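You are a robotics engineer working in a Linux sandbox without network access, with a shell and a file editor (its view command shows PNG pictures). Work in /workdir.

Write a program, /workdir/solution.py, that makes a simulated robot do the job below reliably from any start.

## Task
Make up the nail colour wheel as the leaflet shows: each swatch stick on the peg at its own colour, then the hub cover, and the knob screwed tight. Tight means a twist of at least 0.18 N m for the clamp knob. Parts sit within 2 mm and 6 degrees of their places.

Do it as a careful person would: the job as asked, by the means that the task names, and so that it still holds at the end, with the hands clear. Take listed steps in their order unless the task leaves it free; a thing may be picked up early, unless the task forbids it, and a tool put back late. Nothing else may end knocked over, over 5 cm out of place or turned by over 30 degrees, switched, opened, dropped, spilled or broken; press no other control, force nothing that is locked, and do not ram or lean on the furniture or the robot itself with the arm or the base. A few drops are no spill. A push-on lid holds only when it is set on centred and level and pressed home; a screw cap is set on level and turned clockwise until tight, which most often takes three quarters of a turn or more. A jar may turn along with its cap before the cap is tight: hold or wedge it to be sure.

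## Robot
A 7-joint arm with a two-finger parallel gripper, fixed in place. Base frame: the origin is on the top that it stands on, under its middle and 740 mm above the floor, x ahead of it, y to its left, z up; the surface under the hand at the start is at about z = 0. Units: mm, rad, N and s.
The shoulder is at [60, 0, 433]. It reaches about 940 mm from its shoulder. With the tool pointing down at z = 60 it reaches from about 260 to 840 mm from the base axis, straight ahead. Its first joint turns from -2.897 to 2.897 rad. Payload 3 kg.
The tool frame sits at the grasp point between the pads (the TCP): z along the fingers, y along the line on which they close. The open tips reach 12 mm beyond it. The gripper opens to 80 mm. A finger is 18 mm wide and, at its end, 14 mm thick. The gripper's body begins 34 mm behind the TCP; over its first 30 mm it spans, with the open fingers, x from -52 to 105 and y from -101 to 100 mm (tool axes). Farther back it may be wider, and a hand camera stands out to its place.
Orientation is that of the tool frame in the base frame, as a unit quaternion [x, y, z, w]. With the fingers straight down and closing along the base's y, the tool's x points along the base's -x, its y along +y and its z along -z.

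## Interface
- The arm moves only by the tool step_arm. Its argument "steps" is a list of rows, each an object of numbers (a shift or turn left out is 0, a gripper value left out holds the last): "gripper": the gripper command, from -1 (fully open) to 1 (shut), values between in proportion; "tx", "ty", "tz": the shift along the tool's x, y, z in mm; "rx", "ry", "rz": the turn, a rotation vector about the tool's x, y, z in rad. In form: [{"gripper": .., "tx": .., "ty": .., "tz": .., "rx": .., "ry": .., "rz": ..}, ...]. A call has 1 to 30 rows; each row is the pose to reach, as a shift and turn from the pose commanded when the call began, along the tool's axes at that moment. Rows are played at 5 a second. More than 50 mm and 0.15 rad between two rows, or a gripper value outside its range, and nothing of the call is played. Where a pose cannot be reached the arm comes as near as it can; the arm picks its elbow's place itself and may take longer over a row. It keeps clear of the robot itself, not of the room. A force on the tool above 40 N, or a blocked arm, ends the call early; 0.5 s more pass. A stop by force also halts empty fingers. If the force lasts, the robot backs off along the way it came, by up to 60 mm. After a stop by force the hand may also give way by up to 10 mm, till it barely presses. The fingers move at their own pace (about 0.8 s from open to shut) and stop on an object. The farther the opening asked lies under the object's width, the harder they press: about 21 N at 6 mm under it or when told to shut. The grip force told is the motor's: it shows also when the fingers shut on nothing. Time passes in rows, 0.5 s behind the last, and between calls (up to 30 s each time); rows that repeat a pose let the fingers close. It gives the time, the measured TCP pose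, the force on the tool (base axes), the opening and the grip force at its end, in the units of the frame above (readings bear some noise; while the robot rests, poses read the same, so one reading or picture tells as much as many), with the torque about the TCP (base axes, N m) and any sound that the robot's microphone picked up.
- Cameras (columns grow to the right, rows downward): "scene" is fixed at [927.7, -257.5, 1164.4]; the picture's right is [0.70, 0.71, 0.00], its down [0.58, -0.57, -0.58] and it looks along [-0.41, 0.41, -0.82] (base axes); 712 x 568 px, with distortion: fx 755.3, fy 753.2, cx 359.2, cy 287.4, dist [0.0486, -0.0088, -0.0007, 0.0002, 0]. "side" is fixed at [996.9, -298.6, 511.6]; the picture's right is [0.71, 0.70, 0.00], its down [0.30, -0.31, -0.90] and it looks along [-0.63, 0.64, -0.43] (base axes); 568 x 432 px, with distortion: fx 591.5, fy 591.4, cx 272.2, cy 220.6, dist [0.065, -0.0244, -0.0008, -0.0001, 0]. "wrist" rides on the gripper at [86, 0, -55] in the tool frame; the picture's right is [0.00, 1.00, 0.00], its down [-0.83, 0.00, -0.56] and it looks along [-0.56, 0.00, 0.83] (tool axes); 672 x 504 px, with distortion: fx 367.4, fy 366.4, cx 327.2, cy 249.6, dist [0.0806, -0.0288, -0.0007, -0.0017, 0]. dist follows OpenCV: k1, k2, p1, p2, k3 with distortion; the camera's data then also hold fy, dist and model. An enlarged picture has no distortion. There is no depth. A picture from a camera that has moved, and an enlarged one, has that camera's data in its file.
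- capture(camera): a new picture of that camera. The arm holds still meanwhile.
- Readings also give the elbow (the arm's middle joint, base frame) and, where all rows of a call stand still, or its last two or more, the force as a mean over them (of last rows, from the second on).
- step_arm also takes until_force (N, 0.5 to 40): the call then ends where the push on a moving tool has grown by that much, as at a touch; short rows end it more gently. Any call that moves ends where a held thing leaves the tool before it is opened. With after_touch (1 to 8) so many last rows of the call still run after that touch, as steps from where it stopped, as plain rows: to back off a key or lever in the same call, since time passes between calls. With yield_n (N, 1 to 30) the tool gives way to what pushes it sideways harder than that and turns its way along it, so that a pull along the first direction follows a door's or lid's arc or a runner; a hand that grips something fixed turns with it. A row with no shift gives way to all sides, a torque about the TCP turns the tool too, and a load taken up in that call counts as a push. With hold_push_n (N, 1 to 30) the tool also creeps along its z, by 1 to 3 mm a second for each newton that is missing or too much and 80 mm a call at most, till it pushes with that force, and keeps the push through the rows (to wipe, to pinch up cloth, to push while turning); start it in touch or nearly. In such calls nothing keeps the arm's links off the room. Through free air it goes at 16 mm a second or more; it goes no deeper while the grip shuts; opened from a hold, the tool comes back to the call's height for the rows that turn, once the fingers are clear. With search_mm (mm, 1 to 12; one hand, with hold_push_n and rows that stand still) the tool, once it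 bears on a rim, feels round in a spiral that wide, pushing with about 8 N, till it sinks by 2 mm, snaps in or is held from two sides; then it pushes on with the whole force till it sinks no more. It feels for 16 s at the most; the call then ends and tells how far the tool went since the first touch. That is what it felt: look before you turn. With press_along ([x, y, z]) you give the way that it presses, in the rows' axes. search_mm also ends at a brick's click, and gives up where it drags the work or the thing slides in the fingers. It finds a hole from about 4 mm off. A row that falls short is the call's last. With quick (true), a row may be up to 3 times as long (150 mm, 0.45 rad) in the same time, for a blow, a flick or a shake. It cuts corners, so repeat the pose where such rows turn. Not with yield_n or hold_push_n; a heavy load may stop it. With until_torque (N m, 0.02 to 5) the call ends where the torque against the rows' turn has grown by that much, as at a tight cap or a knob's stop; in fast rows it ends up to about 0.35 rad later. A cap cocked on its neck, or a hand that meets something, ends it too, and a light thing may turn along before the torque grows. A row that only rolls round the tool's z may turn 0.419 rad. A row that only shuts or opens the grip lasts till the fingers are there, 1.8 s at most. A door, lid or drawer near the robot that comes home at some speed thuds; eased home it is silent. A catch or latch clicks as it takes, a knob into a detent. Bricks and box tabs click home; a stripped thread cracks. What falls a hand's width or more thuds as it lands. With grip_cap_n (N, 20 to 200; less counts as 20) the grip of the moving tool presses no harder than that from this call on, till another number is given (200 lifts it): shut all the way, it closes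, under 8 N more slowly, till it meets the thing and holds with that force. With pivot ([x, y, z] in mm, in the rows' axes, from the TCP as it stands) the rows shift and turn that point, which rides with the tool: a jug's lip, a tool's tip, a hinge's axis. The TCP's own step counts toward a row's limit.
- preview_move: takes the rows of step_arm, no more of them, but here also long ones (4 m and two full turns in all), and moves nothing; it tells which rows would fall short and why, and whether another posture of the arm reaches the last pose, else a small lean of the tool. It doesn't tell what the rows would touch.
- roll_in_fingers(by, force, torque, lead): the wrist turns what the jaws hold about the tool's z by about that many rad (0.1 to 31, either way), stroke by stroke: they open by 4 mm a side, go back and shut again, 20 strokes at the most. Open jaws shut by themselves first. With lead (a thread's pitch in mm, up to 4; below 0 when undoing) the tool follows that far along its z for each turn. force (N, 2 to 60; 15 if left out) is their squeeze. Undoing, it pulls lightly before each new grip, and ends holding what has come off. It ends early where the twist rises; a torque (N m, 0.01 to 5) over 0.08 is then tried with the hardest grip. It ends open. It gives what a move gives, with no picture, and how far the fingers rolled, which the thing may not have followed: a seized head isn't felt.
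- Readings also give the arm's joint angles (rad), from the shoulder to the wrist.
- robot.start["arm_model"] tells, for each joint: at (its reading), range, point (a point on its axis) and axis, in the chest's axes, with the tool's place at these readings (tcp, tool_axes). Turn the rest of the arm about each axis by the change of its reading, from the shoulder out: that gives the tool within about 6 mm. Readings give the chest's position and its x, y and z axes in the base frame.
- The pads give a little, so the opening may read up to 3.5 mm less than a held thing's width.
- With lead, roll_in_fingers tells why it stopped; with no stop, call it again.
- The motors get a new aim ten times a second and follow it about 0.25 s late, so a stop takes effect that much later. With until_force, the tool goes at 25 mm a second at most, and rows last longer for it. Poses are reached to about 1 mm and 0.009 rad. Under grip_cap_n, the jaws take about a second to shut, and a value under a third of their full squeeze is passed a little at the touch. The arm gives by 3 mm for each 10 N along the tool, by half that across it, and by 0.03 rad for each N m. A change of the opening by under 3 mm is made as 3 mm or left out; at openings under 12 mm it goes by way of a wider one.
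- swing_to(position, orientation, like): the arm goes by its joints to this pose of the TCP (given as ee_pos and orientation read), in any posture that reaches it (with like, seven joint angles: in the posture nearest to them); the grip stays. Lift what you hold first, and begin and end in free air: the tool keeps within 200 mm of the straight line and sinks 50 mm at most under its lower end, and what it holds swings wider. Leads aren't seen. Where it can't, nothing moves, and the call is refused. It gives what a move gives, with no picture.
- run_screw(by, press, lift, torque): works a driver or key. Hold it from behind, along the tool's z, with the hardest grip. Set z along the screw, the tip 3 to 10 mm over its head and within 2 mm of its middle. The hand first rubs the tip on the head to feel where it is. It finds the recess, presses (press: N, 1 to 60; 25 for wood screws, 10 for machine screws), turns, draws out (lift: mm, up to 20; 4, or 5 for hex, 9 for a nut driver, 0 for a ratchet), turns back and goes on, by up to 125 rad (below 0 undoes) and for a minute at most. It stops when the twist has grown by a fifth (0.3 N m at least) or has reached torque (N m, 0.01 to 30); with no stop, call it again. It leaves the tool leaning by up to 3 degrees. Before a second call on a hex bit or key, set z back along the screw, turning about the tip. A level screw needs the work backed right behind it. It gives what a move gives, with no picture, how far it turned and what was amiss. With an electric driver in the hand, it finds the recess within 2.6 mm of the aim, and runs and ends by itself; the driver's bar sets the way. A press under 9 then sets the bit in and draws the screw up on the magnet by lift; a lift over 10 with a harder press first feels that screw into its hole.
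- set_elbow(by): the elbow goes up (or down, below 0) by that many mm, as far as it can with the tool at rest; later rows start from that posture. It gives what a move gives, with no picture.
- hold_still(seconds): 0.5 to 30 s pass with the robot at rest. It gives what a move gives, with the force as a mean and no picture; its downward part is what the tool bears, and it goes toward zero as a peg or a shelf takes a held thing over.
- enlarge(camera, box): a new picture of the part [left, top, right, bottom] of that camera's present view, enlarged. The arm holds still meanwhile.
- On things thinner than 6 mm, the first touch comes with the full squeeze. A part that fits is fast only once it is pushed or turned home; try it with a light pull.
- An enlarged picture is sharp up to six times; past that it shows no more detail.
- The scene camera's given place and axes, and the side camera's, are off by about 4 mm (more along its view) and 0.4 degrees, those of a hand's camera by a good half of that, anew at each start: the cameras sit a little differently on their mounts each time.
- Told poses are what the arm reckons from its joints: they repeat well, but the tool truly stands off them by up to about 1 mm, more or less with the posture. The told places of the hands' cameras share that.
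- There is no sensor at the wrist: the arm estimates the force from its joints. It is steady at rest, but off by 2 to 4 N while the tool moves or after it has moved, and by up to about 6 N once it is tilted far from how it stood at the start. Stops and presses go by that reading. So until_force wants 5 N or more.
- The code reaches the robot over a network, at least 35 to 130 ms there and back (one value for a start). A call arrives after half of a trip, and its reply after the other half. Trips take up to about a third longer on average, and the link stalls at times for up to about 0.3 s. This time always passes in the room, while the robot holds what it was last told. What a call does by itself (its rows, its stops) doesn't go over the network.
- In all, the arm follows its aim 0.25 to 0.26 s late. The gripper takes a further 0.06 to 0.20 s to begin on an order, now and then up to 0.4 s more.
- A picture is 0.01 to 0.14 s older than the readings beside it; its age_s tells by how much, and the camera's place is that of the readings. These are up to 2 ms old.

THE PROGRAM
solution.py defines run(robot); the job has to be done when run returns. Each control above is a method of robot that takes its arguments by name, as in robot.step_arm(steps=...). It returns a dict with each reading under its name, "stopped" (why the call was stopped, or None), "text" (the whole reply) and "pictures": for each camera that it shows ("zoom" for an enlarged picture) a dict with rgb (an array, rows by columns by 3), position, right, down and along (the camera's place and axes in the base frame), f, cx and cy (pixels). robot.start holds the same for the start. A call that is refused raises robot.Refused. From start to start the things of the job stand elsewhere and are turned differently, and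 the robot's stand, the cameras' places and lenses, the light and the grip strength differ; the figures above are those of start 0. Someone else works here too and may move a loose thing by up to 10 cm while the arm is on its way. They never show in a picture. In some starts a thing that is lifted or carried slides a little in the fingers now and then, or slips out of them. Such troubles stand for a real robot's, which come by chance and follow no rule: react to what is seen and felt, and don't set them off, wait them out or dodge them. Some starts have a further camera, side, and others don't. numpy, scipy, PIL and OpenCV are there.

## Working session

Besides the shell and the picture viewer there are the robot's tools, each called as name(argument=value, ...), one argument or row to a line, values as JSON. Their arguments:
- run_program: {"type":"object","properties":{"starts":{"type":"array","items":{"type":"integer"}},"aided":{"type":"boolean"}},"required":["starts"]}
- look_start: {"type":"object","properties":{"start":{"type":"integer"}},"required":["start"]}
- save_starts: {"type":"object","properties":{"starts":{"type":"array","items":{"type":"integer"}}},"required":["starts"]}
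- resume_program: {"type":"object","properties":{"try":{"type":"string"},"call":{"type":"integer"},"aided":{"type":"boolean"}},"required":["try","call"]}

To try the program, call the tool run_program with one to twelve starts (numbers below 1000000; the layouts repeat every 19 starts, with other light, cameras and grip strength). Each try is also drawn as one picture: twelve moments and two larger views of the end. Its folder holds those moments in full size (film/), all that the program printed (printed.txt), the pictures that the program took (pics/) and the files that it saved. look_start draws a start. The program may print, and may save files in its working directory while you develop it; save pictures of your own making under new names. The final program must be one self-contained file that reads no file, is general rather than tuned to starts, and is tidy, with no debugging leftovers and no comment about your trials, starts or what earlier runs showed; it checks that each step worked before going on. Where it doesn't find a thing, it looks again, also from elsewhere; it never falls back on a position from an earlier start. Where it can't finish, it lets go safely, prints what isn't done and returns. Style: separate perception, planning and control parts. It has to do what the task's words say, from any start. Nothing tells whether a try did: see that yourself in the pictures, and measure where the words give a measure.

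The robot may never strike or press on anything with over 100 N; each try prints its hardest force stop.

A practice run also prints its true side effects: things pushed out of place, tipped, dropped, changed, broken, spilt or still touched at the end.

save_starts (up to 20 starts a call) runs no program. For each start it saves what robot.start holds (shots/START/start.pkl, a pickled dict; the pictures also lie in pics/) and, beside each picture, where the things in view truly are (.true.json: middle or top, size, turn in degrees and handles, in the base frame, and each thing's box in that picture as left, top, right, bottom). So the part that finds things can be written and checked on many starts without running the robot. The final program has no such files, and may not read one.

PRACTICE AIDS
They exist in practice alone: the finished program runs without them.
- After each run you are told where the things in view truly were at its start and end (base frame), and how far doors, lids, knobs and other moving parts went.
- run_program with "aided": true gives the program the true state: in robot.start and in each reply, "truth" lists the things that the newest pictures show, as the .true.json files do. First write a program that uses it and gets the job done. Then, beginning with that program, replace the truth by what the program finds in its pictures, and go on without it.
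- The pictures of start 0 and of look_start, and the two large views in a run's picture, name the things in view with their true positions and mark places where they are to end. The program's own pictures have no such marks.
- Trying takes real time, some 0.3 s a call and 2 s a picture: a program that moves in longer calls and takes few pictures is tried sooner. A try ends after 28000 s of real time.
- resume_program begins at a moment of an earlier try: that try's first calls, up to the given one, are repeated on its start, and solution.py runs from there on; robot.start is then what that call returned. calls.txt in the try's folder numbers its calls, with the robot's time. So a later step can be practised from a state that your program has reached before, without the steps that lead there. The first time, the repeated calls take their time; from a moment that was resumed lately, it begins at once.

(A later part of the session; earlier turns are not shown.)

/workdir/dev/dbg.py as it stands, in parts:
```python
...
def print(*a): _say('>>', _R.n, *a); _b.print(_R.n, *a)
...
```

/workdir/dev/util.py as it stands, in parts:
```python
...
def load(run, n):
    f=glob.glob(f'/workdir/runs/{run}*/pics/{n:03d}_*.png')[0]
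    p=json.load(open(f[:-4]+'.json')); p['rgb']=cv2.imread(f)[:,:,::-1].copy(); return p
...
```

```bash
cd /workdir && cat src/p1_see.py | sed -n 1,330p
```

```text
# ======================================================================================
# Perception
# ======================================================================================

class View:
    """A picture with its camera. `mount` corrects the camera's told pose."""

    def __init__(self, picture, mount=np.eye(4)):
        self.image = np.asarray(picture["rgb"], np.float32)
        axes = np.column_stack([picture["right"], picture["down"], picture["along"]])
        self.told = frame(picture["position"], Rotation.from_matrix(axes).as_rotvec())
        self.pose = self.told @ mount
        self.focal = np.array([picture["f"], picture.get("fy", picture["f"])], float)
        self.centre = np.array([picture["cx"], picture["cy"]], float)
        self.distortion = np.array(picture.get("dist", np.zeros(5)), float)
        self.clear = np.zeros(self.image.shape[:2], np.uint8)
        self.clear[3:-3, 3:-3] = 1

    @property
    def eye(self):
        return self.pose[:3, 3]

    def project(self, points):
        local = (np.asarray(points, float) - self.eye) @ self.pose[:3, :3]
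        depth = np.maximum(local[..., 2], 1.0)
        x, y = local[..., 0] / depth, local[..., 1] / depth
        k1, k2, p1, p2, k3 = self.distortion
        r2 = np.minimum(x * x + y * y, 2.5)
        gain = 1 + r2 * (k1 + r2 * (k2 + r2 * k3))
        bent = np.stack([x * gain + 2 * p1 * x * y + p2 * (r2 + 2 * x * x),
                         y * gain + 2 * p2 * x * y + p1 * (r2 + 2 * y * y)], -1)
        return np.clip(bent * self.focal + self.centre, -2e4, 2e4)

    def pixels_per_mm(self, points):
        return self.focal[0] / np.maximum((points - self.eye) @ self.pose[:3, 2], 1.0)

    def sample(self, pixels, layer=None):
        """The values of the picture, or of a layer of its size, at these pixels."""
        layer = self.image if layer is None else layer
        grid = np.atleast_2d(pixels[..., 0]), np.atleast_2d(pixels[..., 1])
        values = cv2.remap(layer, *(g.astype(np.float32) for g in grid), cv2.INTER_LINEAR)
        return values.reshape(pixels.shape[:-1] + layer.shape[2:])

    def shows(self, points):
        return (self.sample(self.project(points), self.clear) > 0) & ~behind_plate(self.eye, points)

    def colour(self, points):
        """The median colour of those of the points that are in sight, or None."""
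        seen = self.shows(points)
        return np.median(self.sample(self.project(points))[seen], axis=0) if seen.sum() > 2 else None

    def without(self, bodies, margin=1.0):
        """This view with what lies behind some convex solids masked out."""
        view = copy(self)
        view.clear = self.clear.copy()
        for points in bodies:
            outline = cv2.convexHull(np.round(self.project(points)).astype(np.int32))
            width = min(margin * self.pixels_per_mm(points.mean(0)), 20.0)
            cv2.fillConvexPoly(view.clear, outline, 0)
            cv2.polylines(view.clear, [outline], True, 0, int(2 * width) + 1)
        return view

    def from_above(self, middle, half, height, step):
        """The square round `middle` on a level plane: its points, colours and mask of sight."""
        line = np.arange(-half, half + step / 2, step)
        x, y = np.meshgrid(middle[0] + line, middle[1] + line)
        points = np.stack([x, y, np.full_like(x, height)], -1)
        pixels = self.project(points)
        blur = 0.4 * step * self.pixels_per_mm(points.mean((0, 1)))
        smooth = cv2.GaussianBlur(self.image, (0, 0), float(np.clip(blur, 0.3, 4.0)))
        return points, self.sample(pixels, smooth), self.sample(pixels, self.clear)


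@dataclass
class Edges:
    """Points on a thing's edges, in its own frame. `outward` points across the edge;
    `sign` is 1 where the inner side is the brighter one, -1 the darker one, 0 either."""
    point: np.ndarray
    tangent: np.ndarray
    outward: np.ndarray
    sign: np.ndarray
    feature: np.ndarray

    @staticmethod
    def of(feature, point, tangent, outward, sign, keep=True):
        point = np.asarray(point, float)
        count = len(point)
        edges = Edges(point, np.broadcast_to(tangent, point.shape), np.broadcast_to(outward, point.shape),
                      np.full(count, sign), np.full(count, feature, "U12"))
        return edges[np.broadcast_to(keep, count)]

    @staticmethod
    def join(pieces):
        return Edges(*map(np.concatenate, zip(*(vars(piece).values() for piece in pieces))))

    def __getitem__(self, keep):
        return Edges(*(column[keep] for column in vars(self).values()))


def circle_edges(feature, eye, radius, z, sign, count, facing=(-1.0, 1.0)):
    """A level circle, or the part whose outer side faces the eye within the given cosines."""
    outward = unit((np.arange(count) + 0.5) * 2 * np.pi / count)
    point = radius * outward + [0, 0, z]
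    sight = eye - point
    cosine = np.sum(sight * outward, 1) / np.linalg.norm(sight, axis=1)
    return Edges.of(feature, point, np.cross([0, 0, 1], outward), outward, sign,
                    (cosine >= facing[0]) & (cosine <= facing[1]))


def sight_radius(eye, points, z):
    """How far from the axis the lines of sight to some points pass at a height."""
    passing = points + (eye - points) * (z - points[:, 2:]) / (eye[2] - points[:, 2:])
    return np.hypot(passing[:, 0], passing[:, 1])


def wheel_edges(eye):
    pieces = [circle_edges("hub", eye, HUB_RADIUS - BEVEL / 2, SEAT_Z - BEVEL, 1, 120, (-1, -0.03)),
              circle_edges("rim", eye, RIM_INNER, SEAT_Z - BEVEL, -1, 120, (0.05, 1)),
              circle_edges("rim", eye, RIM_OUTER - BEVEL / 2, SEAT_Z - BEVEL, 0, 120, (-1, -0.3))]
    for index, side in product(range(len(COLOURS)), (-1, 1)):
        along = unit((index + 0.5) * SECTOR + side * DIVIDER_HALF_ANGLE)
        point = np.arange(43.0, 71.0, 3.0)[:, None] * along + [0, 0, FLOOR_Z]
        radius = sight_radius(eye, point, SEAT_Z)
        pieces.append(Edges.of("divider", point, along, side * np.cross([0, 0, 1], along), 1,
                               (radius > HUB_RADIUS + 2) & (radius < RIM_INNER - 2)))
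    return Edges.join(pieces)


def nail_edges(eye):
    """The outline of the nail's front, which is half of an ellipsoid."""
    pole = (eye - NAIL_MIDDLE) / NAIL_AXES
    size = np.linalg.norm(pole)
    first = np.cross([1.0, 0.0, 0.0], pole)
    first /= np.linalg.norm(first)
    second = np.cross(pole / size, first)
    angle = np.linspace(0, 2 * np.pi, 40, endpoint=False)[:, None]
    ring = pole / size ** 2 + np.sqrt(1 - size ** -2) * (np.cos(angle) * first + np.sin(angle) * second)
    tangent = (np.cos(angle) * second - np.sin(angle) * first) * NAIL_AXES
    outward = ring / NAIL_AXES
    return Edges.of("nail", NAIL_MIDDLE + ring * NAIL_AXES, tangent / np.linalg.norm(tangent, axis=1)[:, None],
                    outward / np.linalg.norm(outward, axis=1)[:, None], 0, ring[:, 0] > -0.2)


def stick_edges(eye):
    across = np.linspace(-3.0, 3.0, 5)
    end_z = BEVEL - BAR_THICKNESS if eye[0] < BAR_END else 0.0
    pieces = [circle_edges("hole", eye, HOLE_RADIUS, 0.0, -1, 14), nail_edges(eye),
              Edges.of("end", [(BAR_END, y, end_z) for y in across], (0, 1, 0), (-1, 0, 0), 1),
              Edges.of("root", [(NAIL_ROOT, y, 0.0) for y in across], (0, 1, 0), (1, 0, 0), 0)]
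    for side in (-1, 1):
        z = BEVEL - BAR_THICKNESS if side * eye[1] > BAR_HALF_WIDTH else 0.0
        points = [(x, side * BAR_HALF_WIDTH, z) for x in np.arange(-3.0, 46.0, 3.0)]
        pieces.append(Edges.of("side", points, (1, 0, 0), (0, side, 0), 1))
    return Edges.join(pieces)


def unsigned(outline):
    """The outline of a thing that may be brighter or darker than what is behind it."""
    return lambda eye: replace(edges := outline(eye), sign=0 * edges.sign)


def only(outline, *features):
    return lambda eye: (edges := outline(eye))[np.isin(edges.feature, features)]


def cover_edges(eye):
    disc_z = -BOSS_HEIGHT - BEVEL
    return Edges.join([circle_edges("disc", eye, COVER_RADIUS - BEVEL, disc_z, 0, 60, (-1, -0.03)),
                       circle_edges("disc", eye, COVER_RADIUS - BEVEL, disc_z, 1, 60, (0.1, 1)),
                       circle_edges("boss", eye, BOSS_RADIUS - BEVEL, -BEVEL, 1, 36, (0.1, 1)),
                       circle_edges("bore", eye, BORE_RADIUS, 0.0, -1, 20)])


def knob_edges(eye):
    skirt = circle_edges("skirt", eye, KNOB_RADIUS, -KNOB_GRIP_HEIGHT, 0, 48, (0.15, 1))
    collar = circle_edges("skirt", eye, COLLAR_RADIUS, -KNOB_HEIGHT, 0, 28, (0.15, 1))
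    return Edges.join([circle_edges("top", eye, KNOB_RADIUS, 0.0, -1, 48, (-1, 0.0)),
                       skirt[sight_radius(eye, skirt.point, -KNOB_HEIGHT) > COLLAR_RADIUS],
                       collar[sight_radius(eye, collar.point, -KNOB_GRIP_HEIGHT) > KNOB_RADIUS]])


@dataclass
class Matches:
    """Where a view shows the edges of a thing."""
    view: View
    edges: Edges
    pixel: np.ndarray
    normal: np.ndarray
    scale: np.ndarray
    strength: np.ndarray

    @property
    def found(self):
        return self.strength > 0.018

    def errors(self, pose):
        """How far, in mm, the thing's edges at this pose lie from the ones seen. The nail's
        outline counts for less, since its sheen blurs it."""
        offset = self.view.project(apply(pose, self.edges.point)) - self.pixel
        return np.sum(offset * self.normal, 1) / self.scale * np.where(self.edges.feature == "nail", 0.6, 1.0)


def edges_in_view(view, outline, pose):
    """A thing's edges that are in sight, with their pixels and outward normals in the picture."""
    edges = outline(apply(inverse(pose), view.eye))
    edges = edges[view.shows(apply(pose, edges.point))] if len(edges.point) else edges
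    pixel = view.project(apply(pose, edges.point))
    along = view.project(apply(pose, edges.point + 0.2 * edges.tangent)) - pixel
    across = view.project(apply(pose, edges.point + 0.2 * edges.outward)) - pixel
    normal = along[:, ::-1] * [-1, 1] / (np.linalg.norm(along, axis=1)[:, None] + 1e-9)
    return edges, pixel, normal * np.where(np.sum(normal * across, 1) < 0, -1, 1)[:, None]


def edge_strength(slope, sign):
    """The strength of an edge from the outward slopes of the three colours."""
    rise = slope @ np.array([0.25, 0.3, 0.45], np.float32)
    return np.linalg.norm(slope, axis=-1) * (sign * rise <= 0)


def match_edges(view, outline, pose, reach):
    """Looks for each edge up to `reach` mm to either side of where the pose puts it."""
    edges, pixel, normal = edges_in_view(view, outline, pose)
    scale = view.pixels_per_mm(apply(pose, edges.point))
    if len(pixel) == 0:
        return Matches(view, edges, pixel, normal, scale, np.zeros(0))
    span = max(reach * float(np.median(scale)), 2.0)
    steps = np.arange(-np.ceil(span) - 2, np.ceil(span) + 2.1, 0.5)
    line = pixel[:, None] + steps[:, None] * normal[:, None]
    along = normal[:, None, ::-1] * [-1, 1]
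    profile = np.mean([view.sample(line + shift * along) for shift in (-1.5, -0.5, 0.5, 1.5)], axis=0)
    slope = 2 * gaussian_filter1d(profile, 1.6, axis=1, order=1) / (profile.mean(1, keepdims=True) + 25)
    strength = edge_strength(slope, edges.sign[:, None])
    before, at, after = strength[:, :-2], strength[:, 1:-1], strength[:, 2:]
    peak = (at >= before) & (at > after) & (np.abs(steps[1:-1]) <= span)
    rating = peak * at * np.exp(-(steps[1:-1] / span) ** 2)
    best = np.arange(len(pixel)), rating.argmax(1)
    curve = np.minimum(before[best] - 2 * at[best] + after[best], -1e-6)
    offset = steps[1:-1][best[1]] + np.clip(0.25 * (before[best] - after[best]) / curve, -0.25, 0.25)
    return Matches(view, edges, pixel + offset[:, None] * normal, normal, scale, peak[best] * at[best])


@dataclass
class Fit:
    """A fitted pose. Of its edges, the share `in_sight` could be looked for; of those, the pictures
    bear out the share `quality` in all, and `support` by feature. `evidence` grows with the number
    and the contrast of the edges borne out."""
    pose: np.ndarray
    quality: float = 0.0
    in_sight: float = 0.0
    evidence: float = 0.0
    support: dict = field(default_factory=dict)

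    @property
    def rating(self):
        return self.quality * min(1.0, self.in_sight / 0.8)

    def bears_out(self, **least):
        return all(self.support.get(feature, 0.0) >= share for feature, share in least.items())


def judge(views, outline, pose):
    """How well some views bear a pose out."""
    features, strength, total = [], [], 0
    for view in views:
        matches = match_edges(view, outline, pose, 1.2)
        good = matches.found & (np.abs(matches.errors(pose)) < np.maximum(0.45, 0.9 / matches.scale))
        features.append(matches.edges.feature)
        strength.append(good * matches.strength)
        total += len(outline(apply(inverse(pose), view.eye)).point)
    features, strength = np.concatenate(features), np.concatenate(strength)
    if len(features) < 8:
        return Fit(pose)
    names, counts = np.unique(features, return_counts=True)
    shares = [float(np.mean(strength[features == name] > 0)) for name in names]
    clarity = [np.mean((strength / (strength + 0.08))[features == name]) for name in names]
    return Fit(pose, float(np.average(shares, weights=counts ** 0.5)), len(features) / total,
               float(clarity @ counts ** 0.5), dict(zip(map(str, names), shares)))


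def fit_pose(views, outline, guess, spread, reaches=(2.5, 1.5, 0.8)):
    """Refines a pose. `spread` tells how far it may be off along and about the thing's axes."""
    spread = np.array(spread, float)
    free = np.flatnonzero(spread)

    def moved(values):
        change = np.zeros(6)
        change[free] = values * spread[free]
        return guess @ frame(change[:3], change[3:])

    def errors(values):
        pose = moved(values)
        return np.concatenate([matches.errors(pose) for matches in matched])

    values = np.zeros(len(free))
    for reach in reaches:
        matched = [match_edges(view, outline, moved(values), reach) for view in views]
        found = np.concatenate([matches.found for matches in matched])
        if found.sum() < 8:
            return Fit(guess)
        noise = np.maximum(0.2 * reach, 0.3 / np.concatenate([matches.scale for matches in matched]))
        for _ in range(5):
            error = errors(values)
            slopes = np.column_stack([errors(values + 1e-3 * step) - error for step in np.eye(len(free))]) / 1e-3
            weight = found / (noise ** 2 + error ** 2) / 3
            values = values - np.linalg.solve(slopes.T @ (weight[:, None] * slopes) + np.eye(len(free)),
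                                              slopes.T @ (weight * error) + values)
    return judge(views, outline, moved(values))


def best_nearby(view, outline, guess, changes, blur):
    """Of the poses `guess @ change`, the one whose edges meet the most edges in the picture."""
    edges, _, normal = edges_in_view(view, outline, guess)
    if len(normal) < 8:
        return guess
    sigma = max(blur * view.pixels_per_mm(guess[:3, 3]), 1.0)
    smooth = cv2.GaussianBlur(np.log(view.image + 25), (0, 0), sigma)
    poses = guess @ np.array(changes)
    pixels = view.project(edges.point @ poses[:, :3, :3].transpose(0, 2, 1) + poses[:, None, :3, 3])
    slope = view.sample(pixels + sigma * normal, smooth) - view.sample(pixels - sigma * normal, smooth)
    strength = edge_strength(slope, edges.sign) * (view.sample(pixels, view.clear) > 0)
    weight = np.array([np.sum(edges.feature == name) for name in edges.feature]) ** -0.5
    return poses[np.argmax((strength / (strength + 0.25)) @ weight)]


def edge_maps(view, middle, half, height, step, directions):
    """On a level plane: its points, and how clear an edge is for each outward direction and sign."""
    points, colours, clear = view.from_above(middle, half, height, step)
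    inside = cv2.erode(clear, np.ones((5, 5), np.uint8))
    colours = np.log(colours + 25)
    slope_x, slope_y = (cv2.Sobel(colours, cv2.CV_32F, *order) / 8 for order in ((1, 0), (0, 1)))
```

```bash
cd /workdir && cat src/p1_see.py | sed -n 330,640p
```

```text
    slope_x, slope_y = (cv2.Sobel(colours, cv2.CV_32F, *order) / 8 for order in ((1, 0), (0, 1)))
    total = np.sqrt(np.sum(slope_x ** 2 + slope_y ** 2, -1)) + 1e-6
    maps = {}
    for index in range(directions):
        x, y, _ = unit(index * 2 * np.pi / directions).astype(np.float32)
        aligned = (edge_strength(x * slope_x + y * slope_y, 1) / total) ** 6 * total / (total + 0.04)
        maps[index, 1] = cv2.dilate(aligned * inside, np.ones((3, 3), np.uint8))
    for index in range(directions):
        maps[index, -1] = maps[(index + directions // 2) % directions, 1]
        maps[index, 0] = np.maximum(maps[index, 1], maps[index, -1])
    return points, maps


def search_outline(view, shape, height, middle, half, count, step=1.25, directions=24):
    """Level poses, best first, at which a view shows a shape within a square of a level plane."""
    pad, tile = int(90 / step), int(shape.tile / step)
    points, maps = edge_maps(view, middle, half + pad * step, height, step, directions)
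    best, best_yaw = np.zeros(points.shape[:2], np.float32), np.zeros(points.shape[:2])
    last = len(points) - pad
    for top, left, yaw in product(range(pad, last, tile), range(pad, last, tile), shape.yaws):
        bottom, right = min(top + tile, last), min(left + tile, last)
        centre = points[(top + bottom) // 2, (left + right) // 2]
        pose = level(centre, yaw) @ frame(-np.array(shape.middle))
        edges = shape.outline(apply(inverse(pose), view.eye))
        rays = apply(pose, edges.point) - view.eye
        on_plane = view.eye + rays * (height - view.eye[2]) / rays[:, 2:]
        shifts = np.clip(np.round((on_plane - centre)[:, :2] / step), -pad, pad).astype(int)
        angles = np.arctan2(edges.outward[:, 1], edges.outward[:, 0]) + yaw
        indices = np.round(angles * directions / (2 * np.pi)).astype(int) % directions
        score = sum(maps[index, sign][top + y:bottom + y, left + x:right + x]
                    for (x, y), index, sign in zip(shifts, indices, edges.sign)) / len(shifts)
        best_yaw[top:bottom, left:right][score > best[top:bottom, left:right]] = yaw
        best[top:bottom, left:right] = np.maximum(best[top:bottom, left:right], score)
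    return [level(points[spot], best_yaw[spot]) @ frame(-np.array(shape.middle))
            for spot in peaks(best, 0.3, int(11 / step), count)]


def peaks(score, least, spacing, count):
    """The places (row, column) of a map's highest separate peaks."""
    score, places = score.copy(), []
    while len(places) < count and score.max() > least:
        row, column = np.unravel_index(score.argmax(), score.shape)
        places.append((row, column))
        cv2.circle(score, (int(column), int(row)), spacing, 0.0, -1)
    return places


def tint(colours):
    """Brightness and two colour contrasts, on a scale on which the light only adds a constant."""
    red, green, blue = np.moveaxis(np.log(np.asarray(colours, np.float32) + 0.12), -1, 0)
    return np.stack([0.25 * (red + green + blue), red - green, 0.5 * (red + green) - blue], -1)


def spot_wheel(view, middle=(300.0, 0.0), half=850.0, step=3.0):
    """The likeliest places of the ring of colours in a view, as (likeness, pose)."""
    points, colours, clear = view.from_above(middle, half, FLOOR_Z + 3, step)
    tints = tint(colours / max(np.percentile(view.image, 90), 1.0))
    line = np.arange(-round(RIM_INNER / step), round(RIM_INNER / step) + 1) * step
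    x, y = np.meshgrid(line, line)
    ring = ((np.hypot(x, y) > HUB_RADIUS + 3) & (np.hypot(x, y) < RIM_INNER - 3)).astype(np.float32)
    mean_of = ring / ring.sum()
    variance = np.sum(cv2.filter2D(tints ** 2, -1, mean_of) - cv2.filter2D(tints, -1, mean_of) ** 2, -1)
    seen = cv2.filter2D(clear.astype(np.float32), -1, mean_of) > 0.6
    best, best_yaw = np.zeros(seen.shape, np.float32), np.zeros(seen.shape)
    for yaw in np.arange(0, 2 * np.pi, SECTOR / 3):
        sector = np.round((yaw - np.arctan2(y, x)) / SECTOR).astype(int) % len(COLOURS)
        pattern = tint(list(COLOURS.values()))[sector]
        pattern = pattern - np.sum(pattern * mean_of[..., None], (0, 1))
        pattern /= np.sqrt(np.sum(pattern ** 2 * mean_of[..., None]))
        score = sum(cv2.filter2D(tints[..., k], -1, pattern[..., k] * mean_of) for k in range(3))
        score *= seen / np.sqrt(np.maximum(variance, 0) + 0.03)
        best_yaw[score > best] = yaw
        best = np.maximum(best, score)
    return [(float(best[spot]), level(points[spot] * [1, 1, 0], best_yaw[spot]))
            for spot in peaks(best, 0.55, int(60 / step), 3)]


def nearby(shift, turn=0.0, steps=4):
    """Level changes of pose on a grid of shifts and turns up to the given sizes."""
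    shifts = np.linspace(-shift, shift, 2 * steps + 1)
    turns = np.linspace(-turn, turn, 5) if turn else [0.0]
    return [level((x, y, 0.0), yaw) for x, y, yaw in product(shifts, shifts, turns)]


def past_parts(view, wheel, seated):
    """The view without the wheel's post and the parts that are on the wheel."""
    return view.without([post_solid(wheel), *(solid for name in seated for solid in solids(name, seat(wheel, name)))])


def fit_empty_wheel(view, guess):
    """The wheel's fit in a view that shows all of it, from a rough guess."""
    spots = spot_wheel(view, guess[:2, 3], 150.0, 2.0)
    if not spots:
        return Fit(guess)
    guess = best_nearby(past_parts(view, spots[0][1], []), wheel_edges, spots[0][1], nearby(5.0, 0.1), 1.0)
    return fit_pose([past_parts(view, guess, [])], wheel_edges, guess,
                    (4, 4, 3, 0.008, 0.008, 0.05), (3.0, 2.0, 1.2, 0.8))


def calibrate(sights):
    """The hand camera's mount, the wheel's pose and the misfit in mm, from pairs of the camera's
    told pose and the wheel's pose seen from it. The wheel stands level on the table."""
    start = level(sights[-1][1][:3, 3] * [1, 1, 0], heading(sights[-1][1]))
    spread = np.array([3, 3, 3, 0.005, 0.005, 0.005, 50, 50, 0.1])
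    noise = np.array([0.25, 0.25, 0.25, 0.002, 0.002, 0.001])

    def poses(values):
        change = values * spread
        return frame(change[:3], change[3:6]), start @ level((*change[6:8], 0.0), change[8])

    def misfits(values):
        mount, wheel = poses(values)
        return np.array([difference(wheel, told @ mount @ inverse(told) @ seen) for told, seen in sights])

    best = least_squares(lambda values: np.r_[values, np.ravel(misfits(values) / noise)], np.zeros(9)).x
    return *poses(best), max(np.abs(misfits(best)[:, :3]).max(), np.abs(best[:6]).max() / 5)


@dataclass(frozen=True)
class Shape:
    """What is needed to find one kind of loose part."""
    outline: callable
    thickness: float
    supports: tuple = (BOARD_TOP, 0.0)
    yaws: tuple = (0.0,)
    middle: tuple = (0.0, 0.0, 0.0)
    tile: float = 40.0
    least: float = 0.74
    play: tuple = (1.5, 0.5, 1.0, 0.01, 0.02, 0.0)


FINGERS_SHADOW = corners((20.0, -BAR_HALF_WIDTH, 0.0), (44.0, BAR_HALF_WIDTH, 0.0))
STICK = Shape(stick_edges, BAR_THICKNESS, supports=(RAIL_TOP, BOARD_TOP, 0.0), yaws=tuple(np.arange(72) * np.pi / 36),
              middle=(38.0, 0.0, 0.0), tile=300.0, play=(1.5, 0.5, 1.0, 0.1, 0.03, 0.01))
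COVER = Shape(cover_edges, COVER_HEIGHT, least=0.7)
KNOB = Shape(knob_edges, KNOB_HEIGHT, least=0.8)
SHAPES = {**dict.fromkeys(COLOURS, STICK), "cover": COVER, "knob": KNOB}


def find_parts(view, shape, middle, half, count):
    """Fits of the parts of one shape that a view shows within a square, best first."""
    spread = (3.0, 3.0, 1.0, 0.0, 0.0, 0.08 if len(shape.yaws) > 1 else 0.0)
    fits = [fit_pose([view], shape.outline, guess, spread, (2.5, 1.5)) for support in shape.supports
            for guess in search_outline(view, shape, support + shape.thickness, middle, half, count)]
    found = {}
    for fit in sorted(fits, key=lambda fit: -fit.rating):
        place = apply(fit.pose, shape.middle)
        pixel = view.project(place)
        if fit.rating >= shape.least and all(apart(pixel, other) > 12 * view.pixels_per_mm(place) for other in found):
            found[tuple(pixel)] = fit
    return list(found.values())


def colour_mismatch(view, pose):
    """How unlike each of the colours a stick's nail is, allowing for shade and gloss."""
    nail = view.colour(apply(pose, [(x, y, 2.0) for x in np.arange(55.0, 70.0, 2.0) for y in (-3.5, -1.2, 1.2, 3.5)]))
    bar = view.colour(apply(pose, [(x, y, 0.0) for x in np.arange(36.0, 49.0, 2.0) for y in (-2.0, 0.0, 2.0)]))
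    if nail is None or bar is None:
        return {}
    paint = (np.array(list(COLOURS.values())) * [1.0, 1.04, 1.12]) ** 2.2
    mismatch = [np.linalg.norm((np.exp(shade) * (paint + gloss)) ** (1 / 2.2) - nail / (bar + 1), axis=1)
                + 0.06 * shade ** 2
                for shade, gloss in product(np.linspace(-1.8, 1.2, 21), (0.01, 0.025, 0.05, 0.08, 0.12))]
    return dict(zip(COLOURS, np.min(mismatch, axis=0)))


def may_be(view, pose, name):
    """Whether a stick's nail may have this colour."""
    mismatch = colour_mismatch(view, pose)
    return bool(mismatch) and mismatch[name] < min(mismatch.values()) + 0.1


def sight_parts(view, shapes, middle, half):
    """What a view shows within a square, as (doubt, name, pose) for each name that a part may have."""
    sightings = []
    for shape in shapes:
        for fit in find_parts(view, shape, middle, half, 14 if shape is STICK else 3):
            names = (colour_mismatch(view, fit.pose) if shape is STICK
                     else {name: 0.0 for name in SHAPES if SHAPES[name] is shape})
            sightings += [(mismatch + 0.5 * (1 - fit.rating), name, fit.pose) for name, mismatch in names.items()]
    return sightings


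def same_part(a, b):
    """Whether two sightings are of one part, though they may differ about its height."""
    return apart(a[:3, 3], b[:3, 3]) < 32 and abs(apply(inverse(a), b[:3, 3])[1]) < 14


def in_a_seat(pose, wheel, seated):
    return any(close(at_height(pose, 0.0), at_height(seat(wheel, name), 0.0), 10.0, 0.15) for name in seated)


def name_parts(sightings, last_known):
    """Gives each name to one part at most, the clearest cases first."""
    def doubt(sighting):
        value, name, pose = sighting
        return value - 0.12 * (name in last_known and same_part(last_known[name], pose))

    named = {}
    for sighting in sorted(sightings, key=doubt):
        _, name, pose = sighting
        if doubt(sighting) < 0.3 and name not in named and not any(same_part(pose, other) for other in named.values()):
            named[name] = pose
    return named


def colours_agree(view, wheel):
    """Whether the colours in sight fit this turn of the wheel better than any other."""
    white, seen = max(np.percentile(view.image, 90), 1.0), {}
    for index in range(len(COLOURS)):
        colour = view.colour(apply(wheel, [radius * unit(side - index * SECTOR) + [0, 0, FLOOR_Z] for radius, side
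                                           in product(np.arange(50.0, 68.0, 3.0), (-0.18, -0.15, 0.15, 0.18))]))
        if colour is not None:
            seen[index] = tint(colour / white)
    if len(seen) < 3:
        return False
    paints = tint(list(COLOURS.values()))
    unlike = [np.var(np.array(list(seen.values())) - np.roll(paints, turn, axis=0)[list(seen)], axis=0).sum()
              for turn in range(len(COLOURS))]
    return np.argmin(unlike) == 0


def track_wheel(view, guess, seated):
    """The wheel's pose near a guess, or None."""
    for shift in (0.0, 5.0, 14.0):
        pose = best_nearby(past_parts(view, guess, seated), wheel_edges, guess,
                           nearby(shift, shift / 150, 6 if shift else 0), shift / 7)
        fit = fit_pose([past_parts(view, pose, seated)], wheel_edges, pose,
                       (2.0, 2.0, 0.5, 0.002, 0.002, 0.02), (2.0, 1.2, 0.7))
        if fit.bears_out(divider=0.6, rim=0.45) and colours_agree(past_parts(view, fit.pose, seated), fit.pose):
            return level(fit.pose[:3, 3], heading(fit.pose))
    return None


def find_wheel(view, guess, seated):
    """The wheel's pose, or None, where it may have been shifted and turned a good way from a guess."""
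    rims = search_outline(view, Shape(only(wheel_edges, "hub", "rim"), 0.0, middle=(0.0, 0.0, SEAT_Z)),
                          SEAT_Z, guess[:2, 3], 130.0, 2)
    for place, turn in product([*rims, guess], sorted(np.arange(-6, 7) * 0.12, key=abs)):
        wheel = track_wheel(view, level(place[:3, 3], heading(guess) + turn), seated)
        if wheel is not None:
            return wheel
    return None


def identify(view, name, last_known):
    """The pose of a part in a close view of where it was last seen, or None."""
    shape = SHAPES[name]
    named = name_parts(sight_parts(view, [shape], apply(last_known[name], shape.middle), 60.0), last_known)
    if name not in named:
        return None
    return fit_pose([view], shape.outline, named[name], (1.0, 1.0, 0.5, 0.0, 0.0, 0.02), (1.2, 0.7)).pose


def identify_askew(views, name, near, half):
    """The fit of a part that may lie tilted and at any height, from views that differ, or None."""
    shape = replace(SHAPES[name], outline=unsigned(SHAPES[name].outline))
    spread = (3.0, 3.0, 8.0, 0.1, 0.2, 0.08 if name in COLOURS else 0.0)
    fits = []
    for view, support in product(views, np.arange(0.0, 45.0, 7.0)):
        for guess in search_outline(view, shape, support + shape.thickness, near, half, 8):
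            fit = fit_pose([view], shape.outline, guess, spread, (3.0, 2.0, 1.2))
            if fit.quality > 0.6 and (name not in COLOURS or may_be(view, fit.pose, name)):
                fits.append(fit_pose(views, shape.outline, fit.pose, spread, (4.0, 2.5, 1.5, 0.8)))
    return max((fit for fit in fits if fit.rating > 0.7), key=lambda fit: fit.evidence, default=None)


def fit_held(view, name, hand, held):
    """The fit of a part in the fingers, where it may have slid down or tipped, most likely by little."""
    def merit(fit):
        change = difference(hand @ held, fit.pose)
        return fit.evidence * (1 - 0.02 * abs(change[2]) - abs(change[4]))

    shape, outline = SHAPES[name], unsigned(SHAPES[name].outline)
    if name in COLOURS:
        view = view.without([apply(hand @ held, FINGERS_SHADOW)], 0.3)
    slides = [frame((0, 0, z)) for z in np.arange(-9.0, 4.0, 0.5)]
    guesses = [best_nearby(view, outline, hand @ tipped(held, tip), slides, 0.5) for tip in np.linspace(-0.4, 0.4, 25)]
    stayed, *slipped = (fit_pose([view], outline, guess, shape.play, (1.5, 1.0, 0.6))
                        for guess in [hand @ held, *guesses])
    best = max(slipped, key=merit)
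    return stayed if merit(stayed) > 0.95 * merit(best) else best


def fit_seated(views, name, wheel):
    """How well some views bear out that a part is in its seat."""
    outline = unsigned(only(stick_edges, "nail", "root", "side") if name in COLOURS else SHAPES[name].outline)
    return fit_pose(views, outline, seat(wheel, name), (0.4, 0.4, 0.3, 0.0, 0.0, 0.01), (1.2, 0.7))


def knob_gap(view, wheel):
    """How far above its seat the knob stands on the post, or None if it is not seen there.
    Only its top counts, since the cover mirrors its foot."""
    outline, place = unsigned(only(knob_edges, "top")), seat(wheel, "knob")
    fit = max((fit_pose([view], outline, raised(place, z), (0.2, 0.2, 1.5, 0.0, 0.0, 0.0), (1.5, 0.8))
               for z in np.arange(-1.0, 15.0, 1.5)), key=lambda fit: fit.evidence)
    return fit.pose[2, 3] - place[2, 3] if fit.quality > 0.6 else None


def sits_right(view, name, wheel):
    if name == "knob":
        gap = knob_gap(view, wheel)
        return gap is not None and gap < THREAD_TRAVEL + 1.5
    return fit_seated([view.without([post_solid(wheel)])], name, wheel).quality > 0.7
```

```bash
cd /workdir && cat dev/mk.sh dev/x_all.py dev/dbg.py dev/resume.py dev/b_flip.py dev/br.sh dev/lg.sh dev/util.py; ls dev; nproc
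```

```text
#!/bin/bash
cd /workdir; cat src/p[0-9]*.py | python3 -c "import sys; print(sys.stdin.read().rstrip())" > dev/sol.py; cp dev/sol.py solution.py
if [ -n "$1" ]; then cat dev/dbg.py "$@" >> solution.py; fi
python3 -m py_compile solution.py
def print(*a):
    _say('>>', _R.n, *a); _b.print(_R.n, *a)
def _margin(view, pose, name):
    m = colour_mismatch(view, pose)
    if name not in m: return 'none'
    o = min((k for k in m if k != name), key=m.get)
    return f"{name} {m[name]:.2f} {o} {m[o] - m[name]:+.2f}"
_wrapf('sits_right', lambda r, v, name, w: f"{r} " + (_margin(v, seat(w, name), name) if name in COLOURS else name))
_id = identify
def identify(v, name, last):
    r = _id(v, name, last)
    if r is not None and name in COLOURS: _say('  pickcol', _margin(v, r, name))
    return r
_st = _Job.stroke
def _stroke(s, running, push):
    r = _st(s, running, push); _say('  stroke', running, round(r, 2), s.arm.reading['ee_pos'][2]); return r
Job.stroke = _stroke
_run = run
def run(robot):
    try: _run(robot)
    finally: _dump()

import pickle as _pk, builtins as _b, time as _time
np.set_printoptions(suppress=True, linewidth=200)
_LOG = []; _TXT = []
def _say(*a): _TXT.append(" ".join(map(str, a)))
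def _p6(P, ref=None):
    d = difference(np.eye(4) if ref is None else ref, P)
    return f"{d[:3].round(1)} {np.degrees(d[3:]).round(1)}"
def _sup(f): return f"q={f.quality:.2f} " + " ".join(f"{k[:3]}:{v:.2f}" for k, v in f.support.items())
class _Robot:
    def __init__(s, r): s._r = r; s.start = r.start; s.Refused = r.Refused; s.n = 0; s.truth = None; s.last = r.start; s.job = None
    def __getattr__(s, name):
        def call(**kw):
            s.n += 1
            r = getattr(s._r, name)(**kw)
            if r.get('truth'): s.truth = r['truth']
            if name in ('capture', 'enlarge'):
                j = s.job; pic = dict(list(r['pictures'].values())[0]); pic['rgb'] = np.asarray(pic['rgb'], np.uint8)
                _LOG.append(dict(n=s.n, pic=pic, reading={k: v for k, v in s.last.items() if k != 'pictures'}, truth=r.get('truth'),
                                 wheel=j.wheel, held=j.held, seated=list(j.seated), parts=dict(j.parts)))
            elif name == 'preview_move':
                if 'every row' not in r['text']: _say('   pv', s.n, r['text'][17:170])
            else:
                s.last = r
                t = r['text'].split('time_s')[0].strip().replace('\n', ' ')
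                if r.get('stopped') or 'sound' in r or name not in ('step_arm', 'set_elbow') or t:
                    _say(f"   [{s.n} {r['time_s']:.0f}s {name}] {r['ee_pos']} F={r['force']} T={r['ft_torque']} w={r['width']} {(r.get('stopped') or '')[11:150]} {r.get('sound','')} | {t[:250]}")
            return r
        return call
def _wrapf(name, show):
    f = globals()[name]
    def g(*a, **k):
        r = f(*a, **k); _say(f"  {_R.n} {name}", show(r, *a)); return r
    globals()[name] = g
_wrapf('fit_held', lambda r, v, s, hand, held: _p6(r.pose, hand @ held) + ' ' + _sup(r))
_wrapf('fit_seated', lambda r, v, name, w: name + ' ' + _sup(r))
_wrapf('track_wheel', lambda r, v, g, s: None if r is None else _p6(r, g))
_wrapf('identify', lambda r, v, name, last: f"{name} " + ('None' if r is None else f"{r[:3,3].round(1)} {_p6(r, last[name])}"))
_wrapf('fit_empty_wheel', lambda r, *a: f"{_p6(r.pose)} {_sup(r)}")
def print(*a): _say('>>', _R.n, *a); _b.print(_R.n, *a)
_Job = Job
class Job(_Job):
    def __init__(s, robot):
        global _R
        _R = _Robot(robot); _R.job = s
        super().__init__(_R)
def _dump():
    j = _R.job
    open('log.txt', 'w').write("\n".join(_TXT) + "\n")
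    _pk.dump(dict(log=_LOG, mount=j.arm.mount, wheel=j.wheel, parts=j.parts, homes=j.homes, seated=j.seated, open_space=j.open_space), open('out.pkl', 'wb'))
_cg = _Job.choose_grasp
def _choose(s, name, f):
    g = _cg(s, name, f); d = difference(plain_grasp(name, s.parts[name]), g)
    if np.abs(d[3:5]).max() > 0.01 or (name in COLOURS and abs(d[5]) > 0.01): _say('  grasp', name, np.degrees(d[3:]).round(0), round(twist(g), 2))
    return g
Job.choose_grasp = _choose
_wrapf('identify_askew', lambda r, v, name, *a: f"{name} " + ('None' if r is None else f"{_p6(r.pose)} {_sup(r)}"))
_note = Arm.note
def _note2(s, reading, aim):
    r = _note(s, reading, aim)
    if not r and not reading['stopped']: _say('   miss', _R.n, _p6(s.pose, aim), s.pose[:3, 3], round(twist(aim), 2), reading['joint angles'])
    return r
Arm.note = _note2
_wrapf('knob_gap', lambda r, *a: r and round(r, 2))
_wrapf('find_wheel', lambda r, v, g, s: None if r is None else _p6(r, g))
_wrapf('spot_wheel', lambda r, *a: [round(x[0], 2) for x in r])
"""usage: resume.py RUN N body.py : builds solution.py that restores the job's state as of picture N"""
import sys, pickle, glob, base64, subprocess
run, n, body = sys.argv[1], int(sys.argv[2]), sys.argv[3]
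o = pickle.load(open(glob.glob(f'/workdir/runs/{run}*/out.pkl')[0], 'rb'))
l = [l for l in o['log'] if l['n'] >= n]
l = l[0] if l else dict(o, held=None)
st = dict(wheel=l['wheel'], held=l['held'], seated=l['seated'], parts=l['parts'], homes=o['homes'], open_space=o['open_space'], mount=o['mount'])
src = f'''
def _restore(robot):
    import base64
    st = _pk.loads(base64.b64decode({base64.b64encode(pickle.dumps(st))!r}))
    job = Job(robot); job.arm.mount = st.pop('mount'); vars(job).update(st); _R.n = {n}
    if 'joint angles' not in job.arm.reading or 'ee_pos' not in job.arm.reading: raise SystemExit('no reading')
    return job
'''
open('/workdir/dev/_r.py', 'w').write(src)
subprocess.run(['/workdir/dev/mk.sh', 'dev/_r.py', body])
def run(robot):
    job = _restore(robot)
    try:
        if 'purple' not in job.seated: job.seated.append('purple')
        print('joints', job.arm.reading['joint angles'])
        job.limber_up(0.0)
        print('joints', job.arm.reading['joint angles'], job.arm.reading['ee_pos'])
        job.assemble('pink')
        print(job.seated)
    finally: _dump()
#!/bin/bash
for d in /workdir/runs/$1*; do echo "== $d pv=$(grep -c '  pv ' $d/log.txt) feel=$(grep -c 'it sank and' $d/log.txt) strokes: $(grep -E 'stroke False' $d/log.txt | awk '{printf "%s ",$3}') gap: $(grep knob_gap $d/log.txt | tail -4 | awk '{printf "%s ",$3}') grip $(python3 -c "
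import pickle;o=pickle.load(open('$d/out.pkl','rb'));print(max(l['reading']['grasp_force'] for l in o['log']))")"; grep -v -E "  pv |track_wheel \[|fit_held|identify [a-z]+ \[|fit_seated|fit_empty_wheel|the force on the tool changed by as|the torque grew|it sank and bears|gap |spot_wheel|held -?[0-9]|INSPECT|  grasp |found 14|pickcol|sits_right True|  stroke |bore a twist|is made up" $d/log.txt | cut -c1-${2:-220}; done
#!/bin/bash
grep -v "  pv " /workdir/runs/$1*/log.txt | sed 's/the force on the tool changed by as much as was asked.*|/force/; s/it sank and bears again, or is held from two sides;/sank/; s/the commanded pose is now the measured one//' | cut -c1-${2:-200}
import pickle, numpy as np, cv2
def sheet(ims, cols, path, names=None, scale=1.0):
    out=[]
    h=max(i.shape[0] for i in ims); w=max(i.shape[1] for i in ims)
    for k,i in enumerate(ims):
        c=np.zeros((h,w,3),np.uint8); c[:i.shape[0],:i.shape[1]]=i[:,:,::-1]
        if scale!=1: c=cv2.resize(c,None,fx=scale,fy=scale,interpolation=cv2.INTER_AREA)
        if names: cv2.putText(c,str(names[k]),(5,20),0,0.6,(0,255,255),2)
        out.append(c)
    while len(out)%cols: out.append(out[0]*0)
    cv2.imwrite(path,np.vstack([np.hstack(out[i:i+cols]) for i in range(0,len(out),cols)]))
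import json, glob, os
def load(run, n):
    f=glob.glob(f'/workdir/runs/{run}*/pics/{n:03d}_*.png')[0]
    p=json.load(open(f[:-4]+'.json')); p['rgb']=cv2.imread(f)[:,:,::-1].copy(); return p
def draw(view, outline, pose, im=None, clear=None, k=1):
    import sol
    im=view.image.astype(np.uint8).copy() if im is None else im
    m=sol.match_edges(view,outline,pose,1.1,clear); e=m.errors(view,pose)
    for p,f,r in zip(view.project(sol.apply(pose,m.edges.point)),m.found,e):
        cv2.circle(im,tuple(int(round(x)) for x in p),k,(0,255,0) if f and abs(r)<0.45 else (255,0,0),-1)
    return im
def overlay(v,items,box,k=3,gain=1.0,extra=None):
    """items: (outline,pose,clear)"""
    import sol
    x0,y0,x1,y1=box
    im=cv2.resize(np.clip(v.image[y0:y1,x0:x1]*gain,0,255).astype(np.uint8),None,fx=k,fy=k,interpolation=cv2.INTER_CUBIC)
    P=lambda q: tuple(int(round(x)) for x in (q-[x0,y0]+0.5)*k-0.5)
    for outline,p,clear in items:
        m=sol.match_edges(v if clear is None else clear,outline,p,1.2); e=m.errors(p)
        for q,f,r,s in zip(v.project(sol.apply(p,m.edges.point)),m.found,e,m.scale):
            cv2.circle(im,P(q),2 if k>1 else 1,(0,255,0) if f and abs(r)<max(0.45,0.9/s) else (255,0,0),-1)
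    if extra is not None:
        for q in v.project(extra): cv2.circle(im,P(q),1,(0,128,255),-1)
    return im
def entry(o,n):
    import sol
    l=[l for l in o['log'] if l['n']==n][0]; r=l['reading']
    H=sol.frame(r['ee_pos'],sol.Rotation.from_quat(r['orientation']).as_rotvec())
    v=sol.View(l['pic'],o['mount']); v=v.without([sol.apply(H,f) for f in sol.fingers(r['width'])],0.3)
    return v,H,l
np.set_printoptions(suppress=True,linewidth=200)
def p6(P,ref=np.eye(4)):
    import sol
    d=sol.difference(ref,P); return f"{d[:3].round(2)} {np.degrees(d[3:]).round(2)}"
_r.py
a.png
all1.png
all2.png
b.png
b_flip.py
b_stuck.py
b_tip.py
base.py
br.sh
c.png
cols0.pkl
cols6.pkl
dbg.py
e1.py
e2.py
ed.py
fitstick.py
fitwheel.py
fitwheel2.py
geo.py
held.pkl
layouts.pkl
lg.sh
mk.sh
mk_held.py
mk_surv.py
resume.py
sol.py
surv.pkl
t_a.py
t_b.py
t_c.py
t_col.py
t_find.py
t_fw.py
t_g.py
t_geo.py
t_geo2.py
t_held.py
t_knob.py
t_mask.py
t_name.py
t_ov.py
t_pert.py
t_pink.py
t_plate.py
t_room.py
t_tip.py
t_wheel.py
util.py
wheelfit.pkl
wheelfit2.pkl
x_all.py
x_geo.py
x_ins.py
x_knob.py
x_place.py
x_rest.py
x_survey.py
x_t.py
x_track.py
2
```

View /workdir/start0/pics/000_scene.png

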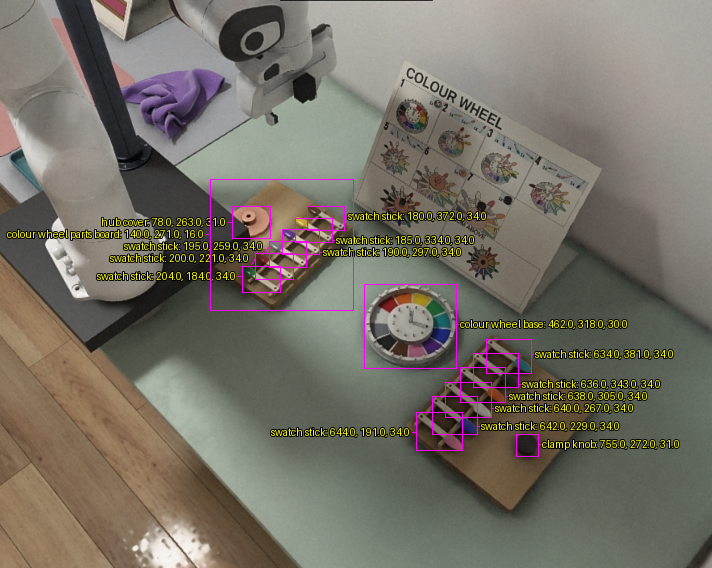

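```bash
cd /workdir && python3 -c "
import pickle, numpy as np
L=pickle.load(open('dev/layouts.pkl','rb'))
print(type(L), len(L))
k=list(L)[0] if isinstance(L,dict) else 0
print(L[k])
"; cat dev/t_room.py; ls runs | tail -15
```

```text
<class 'dict'> 19
[('colour wheel base', [462.0, 318.0, 30.0], 85.0), ('swatch stick', [200.0, 221.0, 34.0], -173.0), ('swatch stick', [638.0, 305.0, 34.0], 3.0), ('swatch stick', [185.0, 334.0, 34.0], -173.0), ('swatch stick', [204.0, 184.0, 34.0], -173.0), ('swatch stick', [634.0, 381.0, 34.0], 3.0), ('swatch stick', [642.0, 229.0, 34.0], 3.0), ('swatch stick', [190.0, 297.0, 34.0], -173.0), ('swatch stick', [644.0, 191.0, 34.0], 3.0), ('swatch stick', [180.0, 372.0, 34.0], -173.0), ('swatch stick', [636.0, 343.0, 34.0], 3.0), ('swatch stick', [195.0, 259.0, 34.0], -173.0), ('swatch stick', [640.0, 267.0, 34.0], 3.0), ('hub cover', [78.0, 263.0, 31.0], -173.0), ('clamp knob', [755.0, 272.0, 31.0], -177.0), ('colour wheel parts board', [140.0, 271.0, 16.0], 7.0)]
import pickle,numpy as np,sys,time
sys.path.insert(0,'/workdir/dev')
from sol import *
np.set_printoptions(suppress=True,linewidth=200)
L=pickle.load(open('/workdir/dev/layouts.pkl','rb'))
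for lay in L:
    s=[]; W=level((*L[lay][0][1][:2],0),np.radians(L[lay][0][2]+90))
    for name,(_,c,y) in zip(SHAPES,L[lay][1:]):
        part=level((c[0],c[1],35),np.radians(y))@frame((-38.6,0,0)) if name in COLOURS else level((c[0],c[1],40.8 if name=='cover' else 39.7))
        t=time.time(); g=next(grasps(name,part,W),None); t=time.time()-t
        if g is None: s.append(name+' NONE'); continue
        ax=g[:3,1]; roll=np.degrees(np.arcsin(ax[2])); lean=np.degrees(lean_of(inverse(g)@part)); skew=np.degrees(wrap(np.arctan2(ax[1],ax[0])-np.pi/2-(heading(part) if name in COLOURS else azimuth(c))))
        if abs(roll)+abs(lean)+abs(skew)>1: s.append(f"{name} s{skew:.0f} r{roll:.0f} l{lean:.0f} z{g[2,3]:.1f} o{opening_for(name,part,g):.0f} {t:.1f}s"+' REGRASP'*needs_new_grasp(name,W,np.radians(lean)))
    print(lay,' | '.join(s))
033_start44
033_start47
034_start27
035_start27
035_start38
035_start40
035_start44
035_start46
035_start47
035_start48
035_start49
035_start50
035_start52
035_start54
035_start58
```

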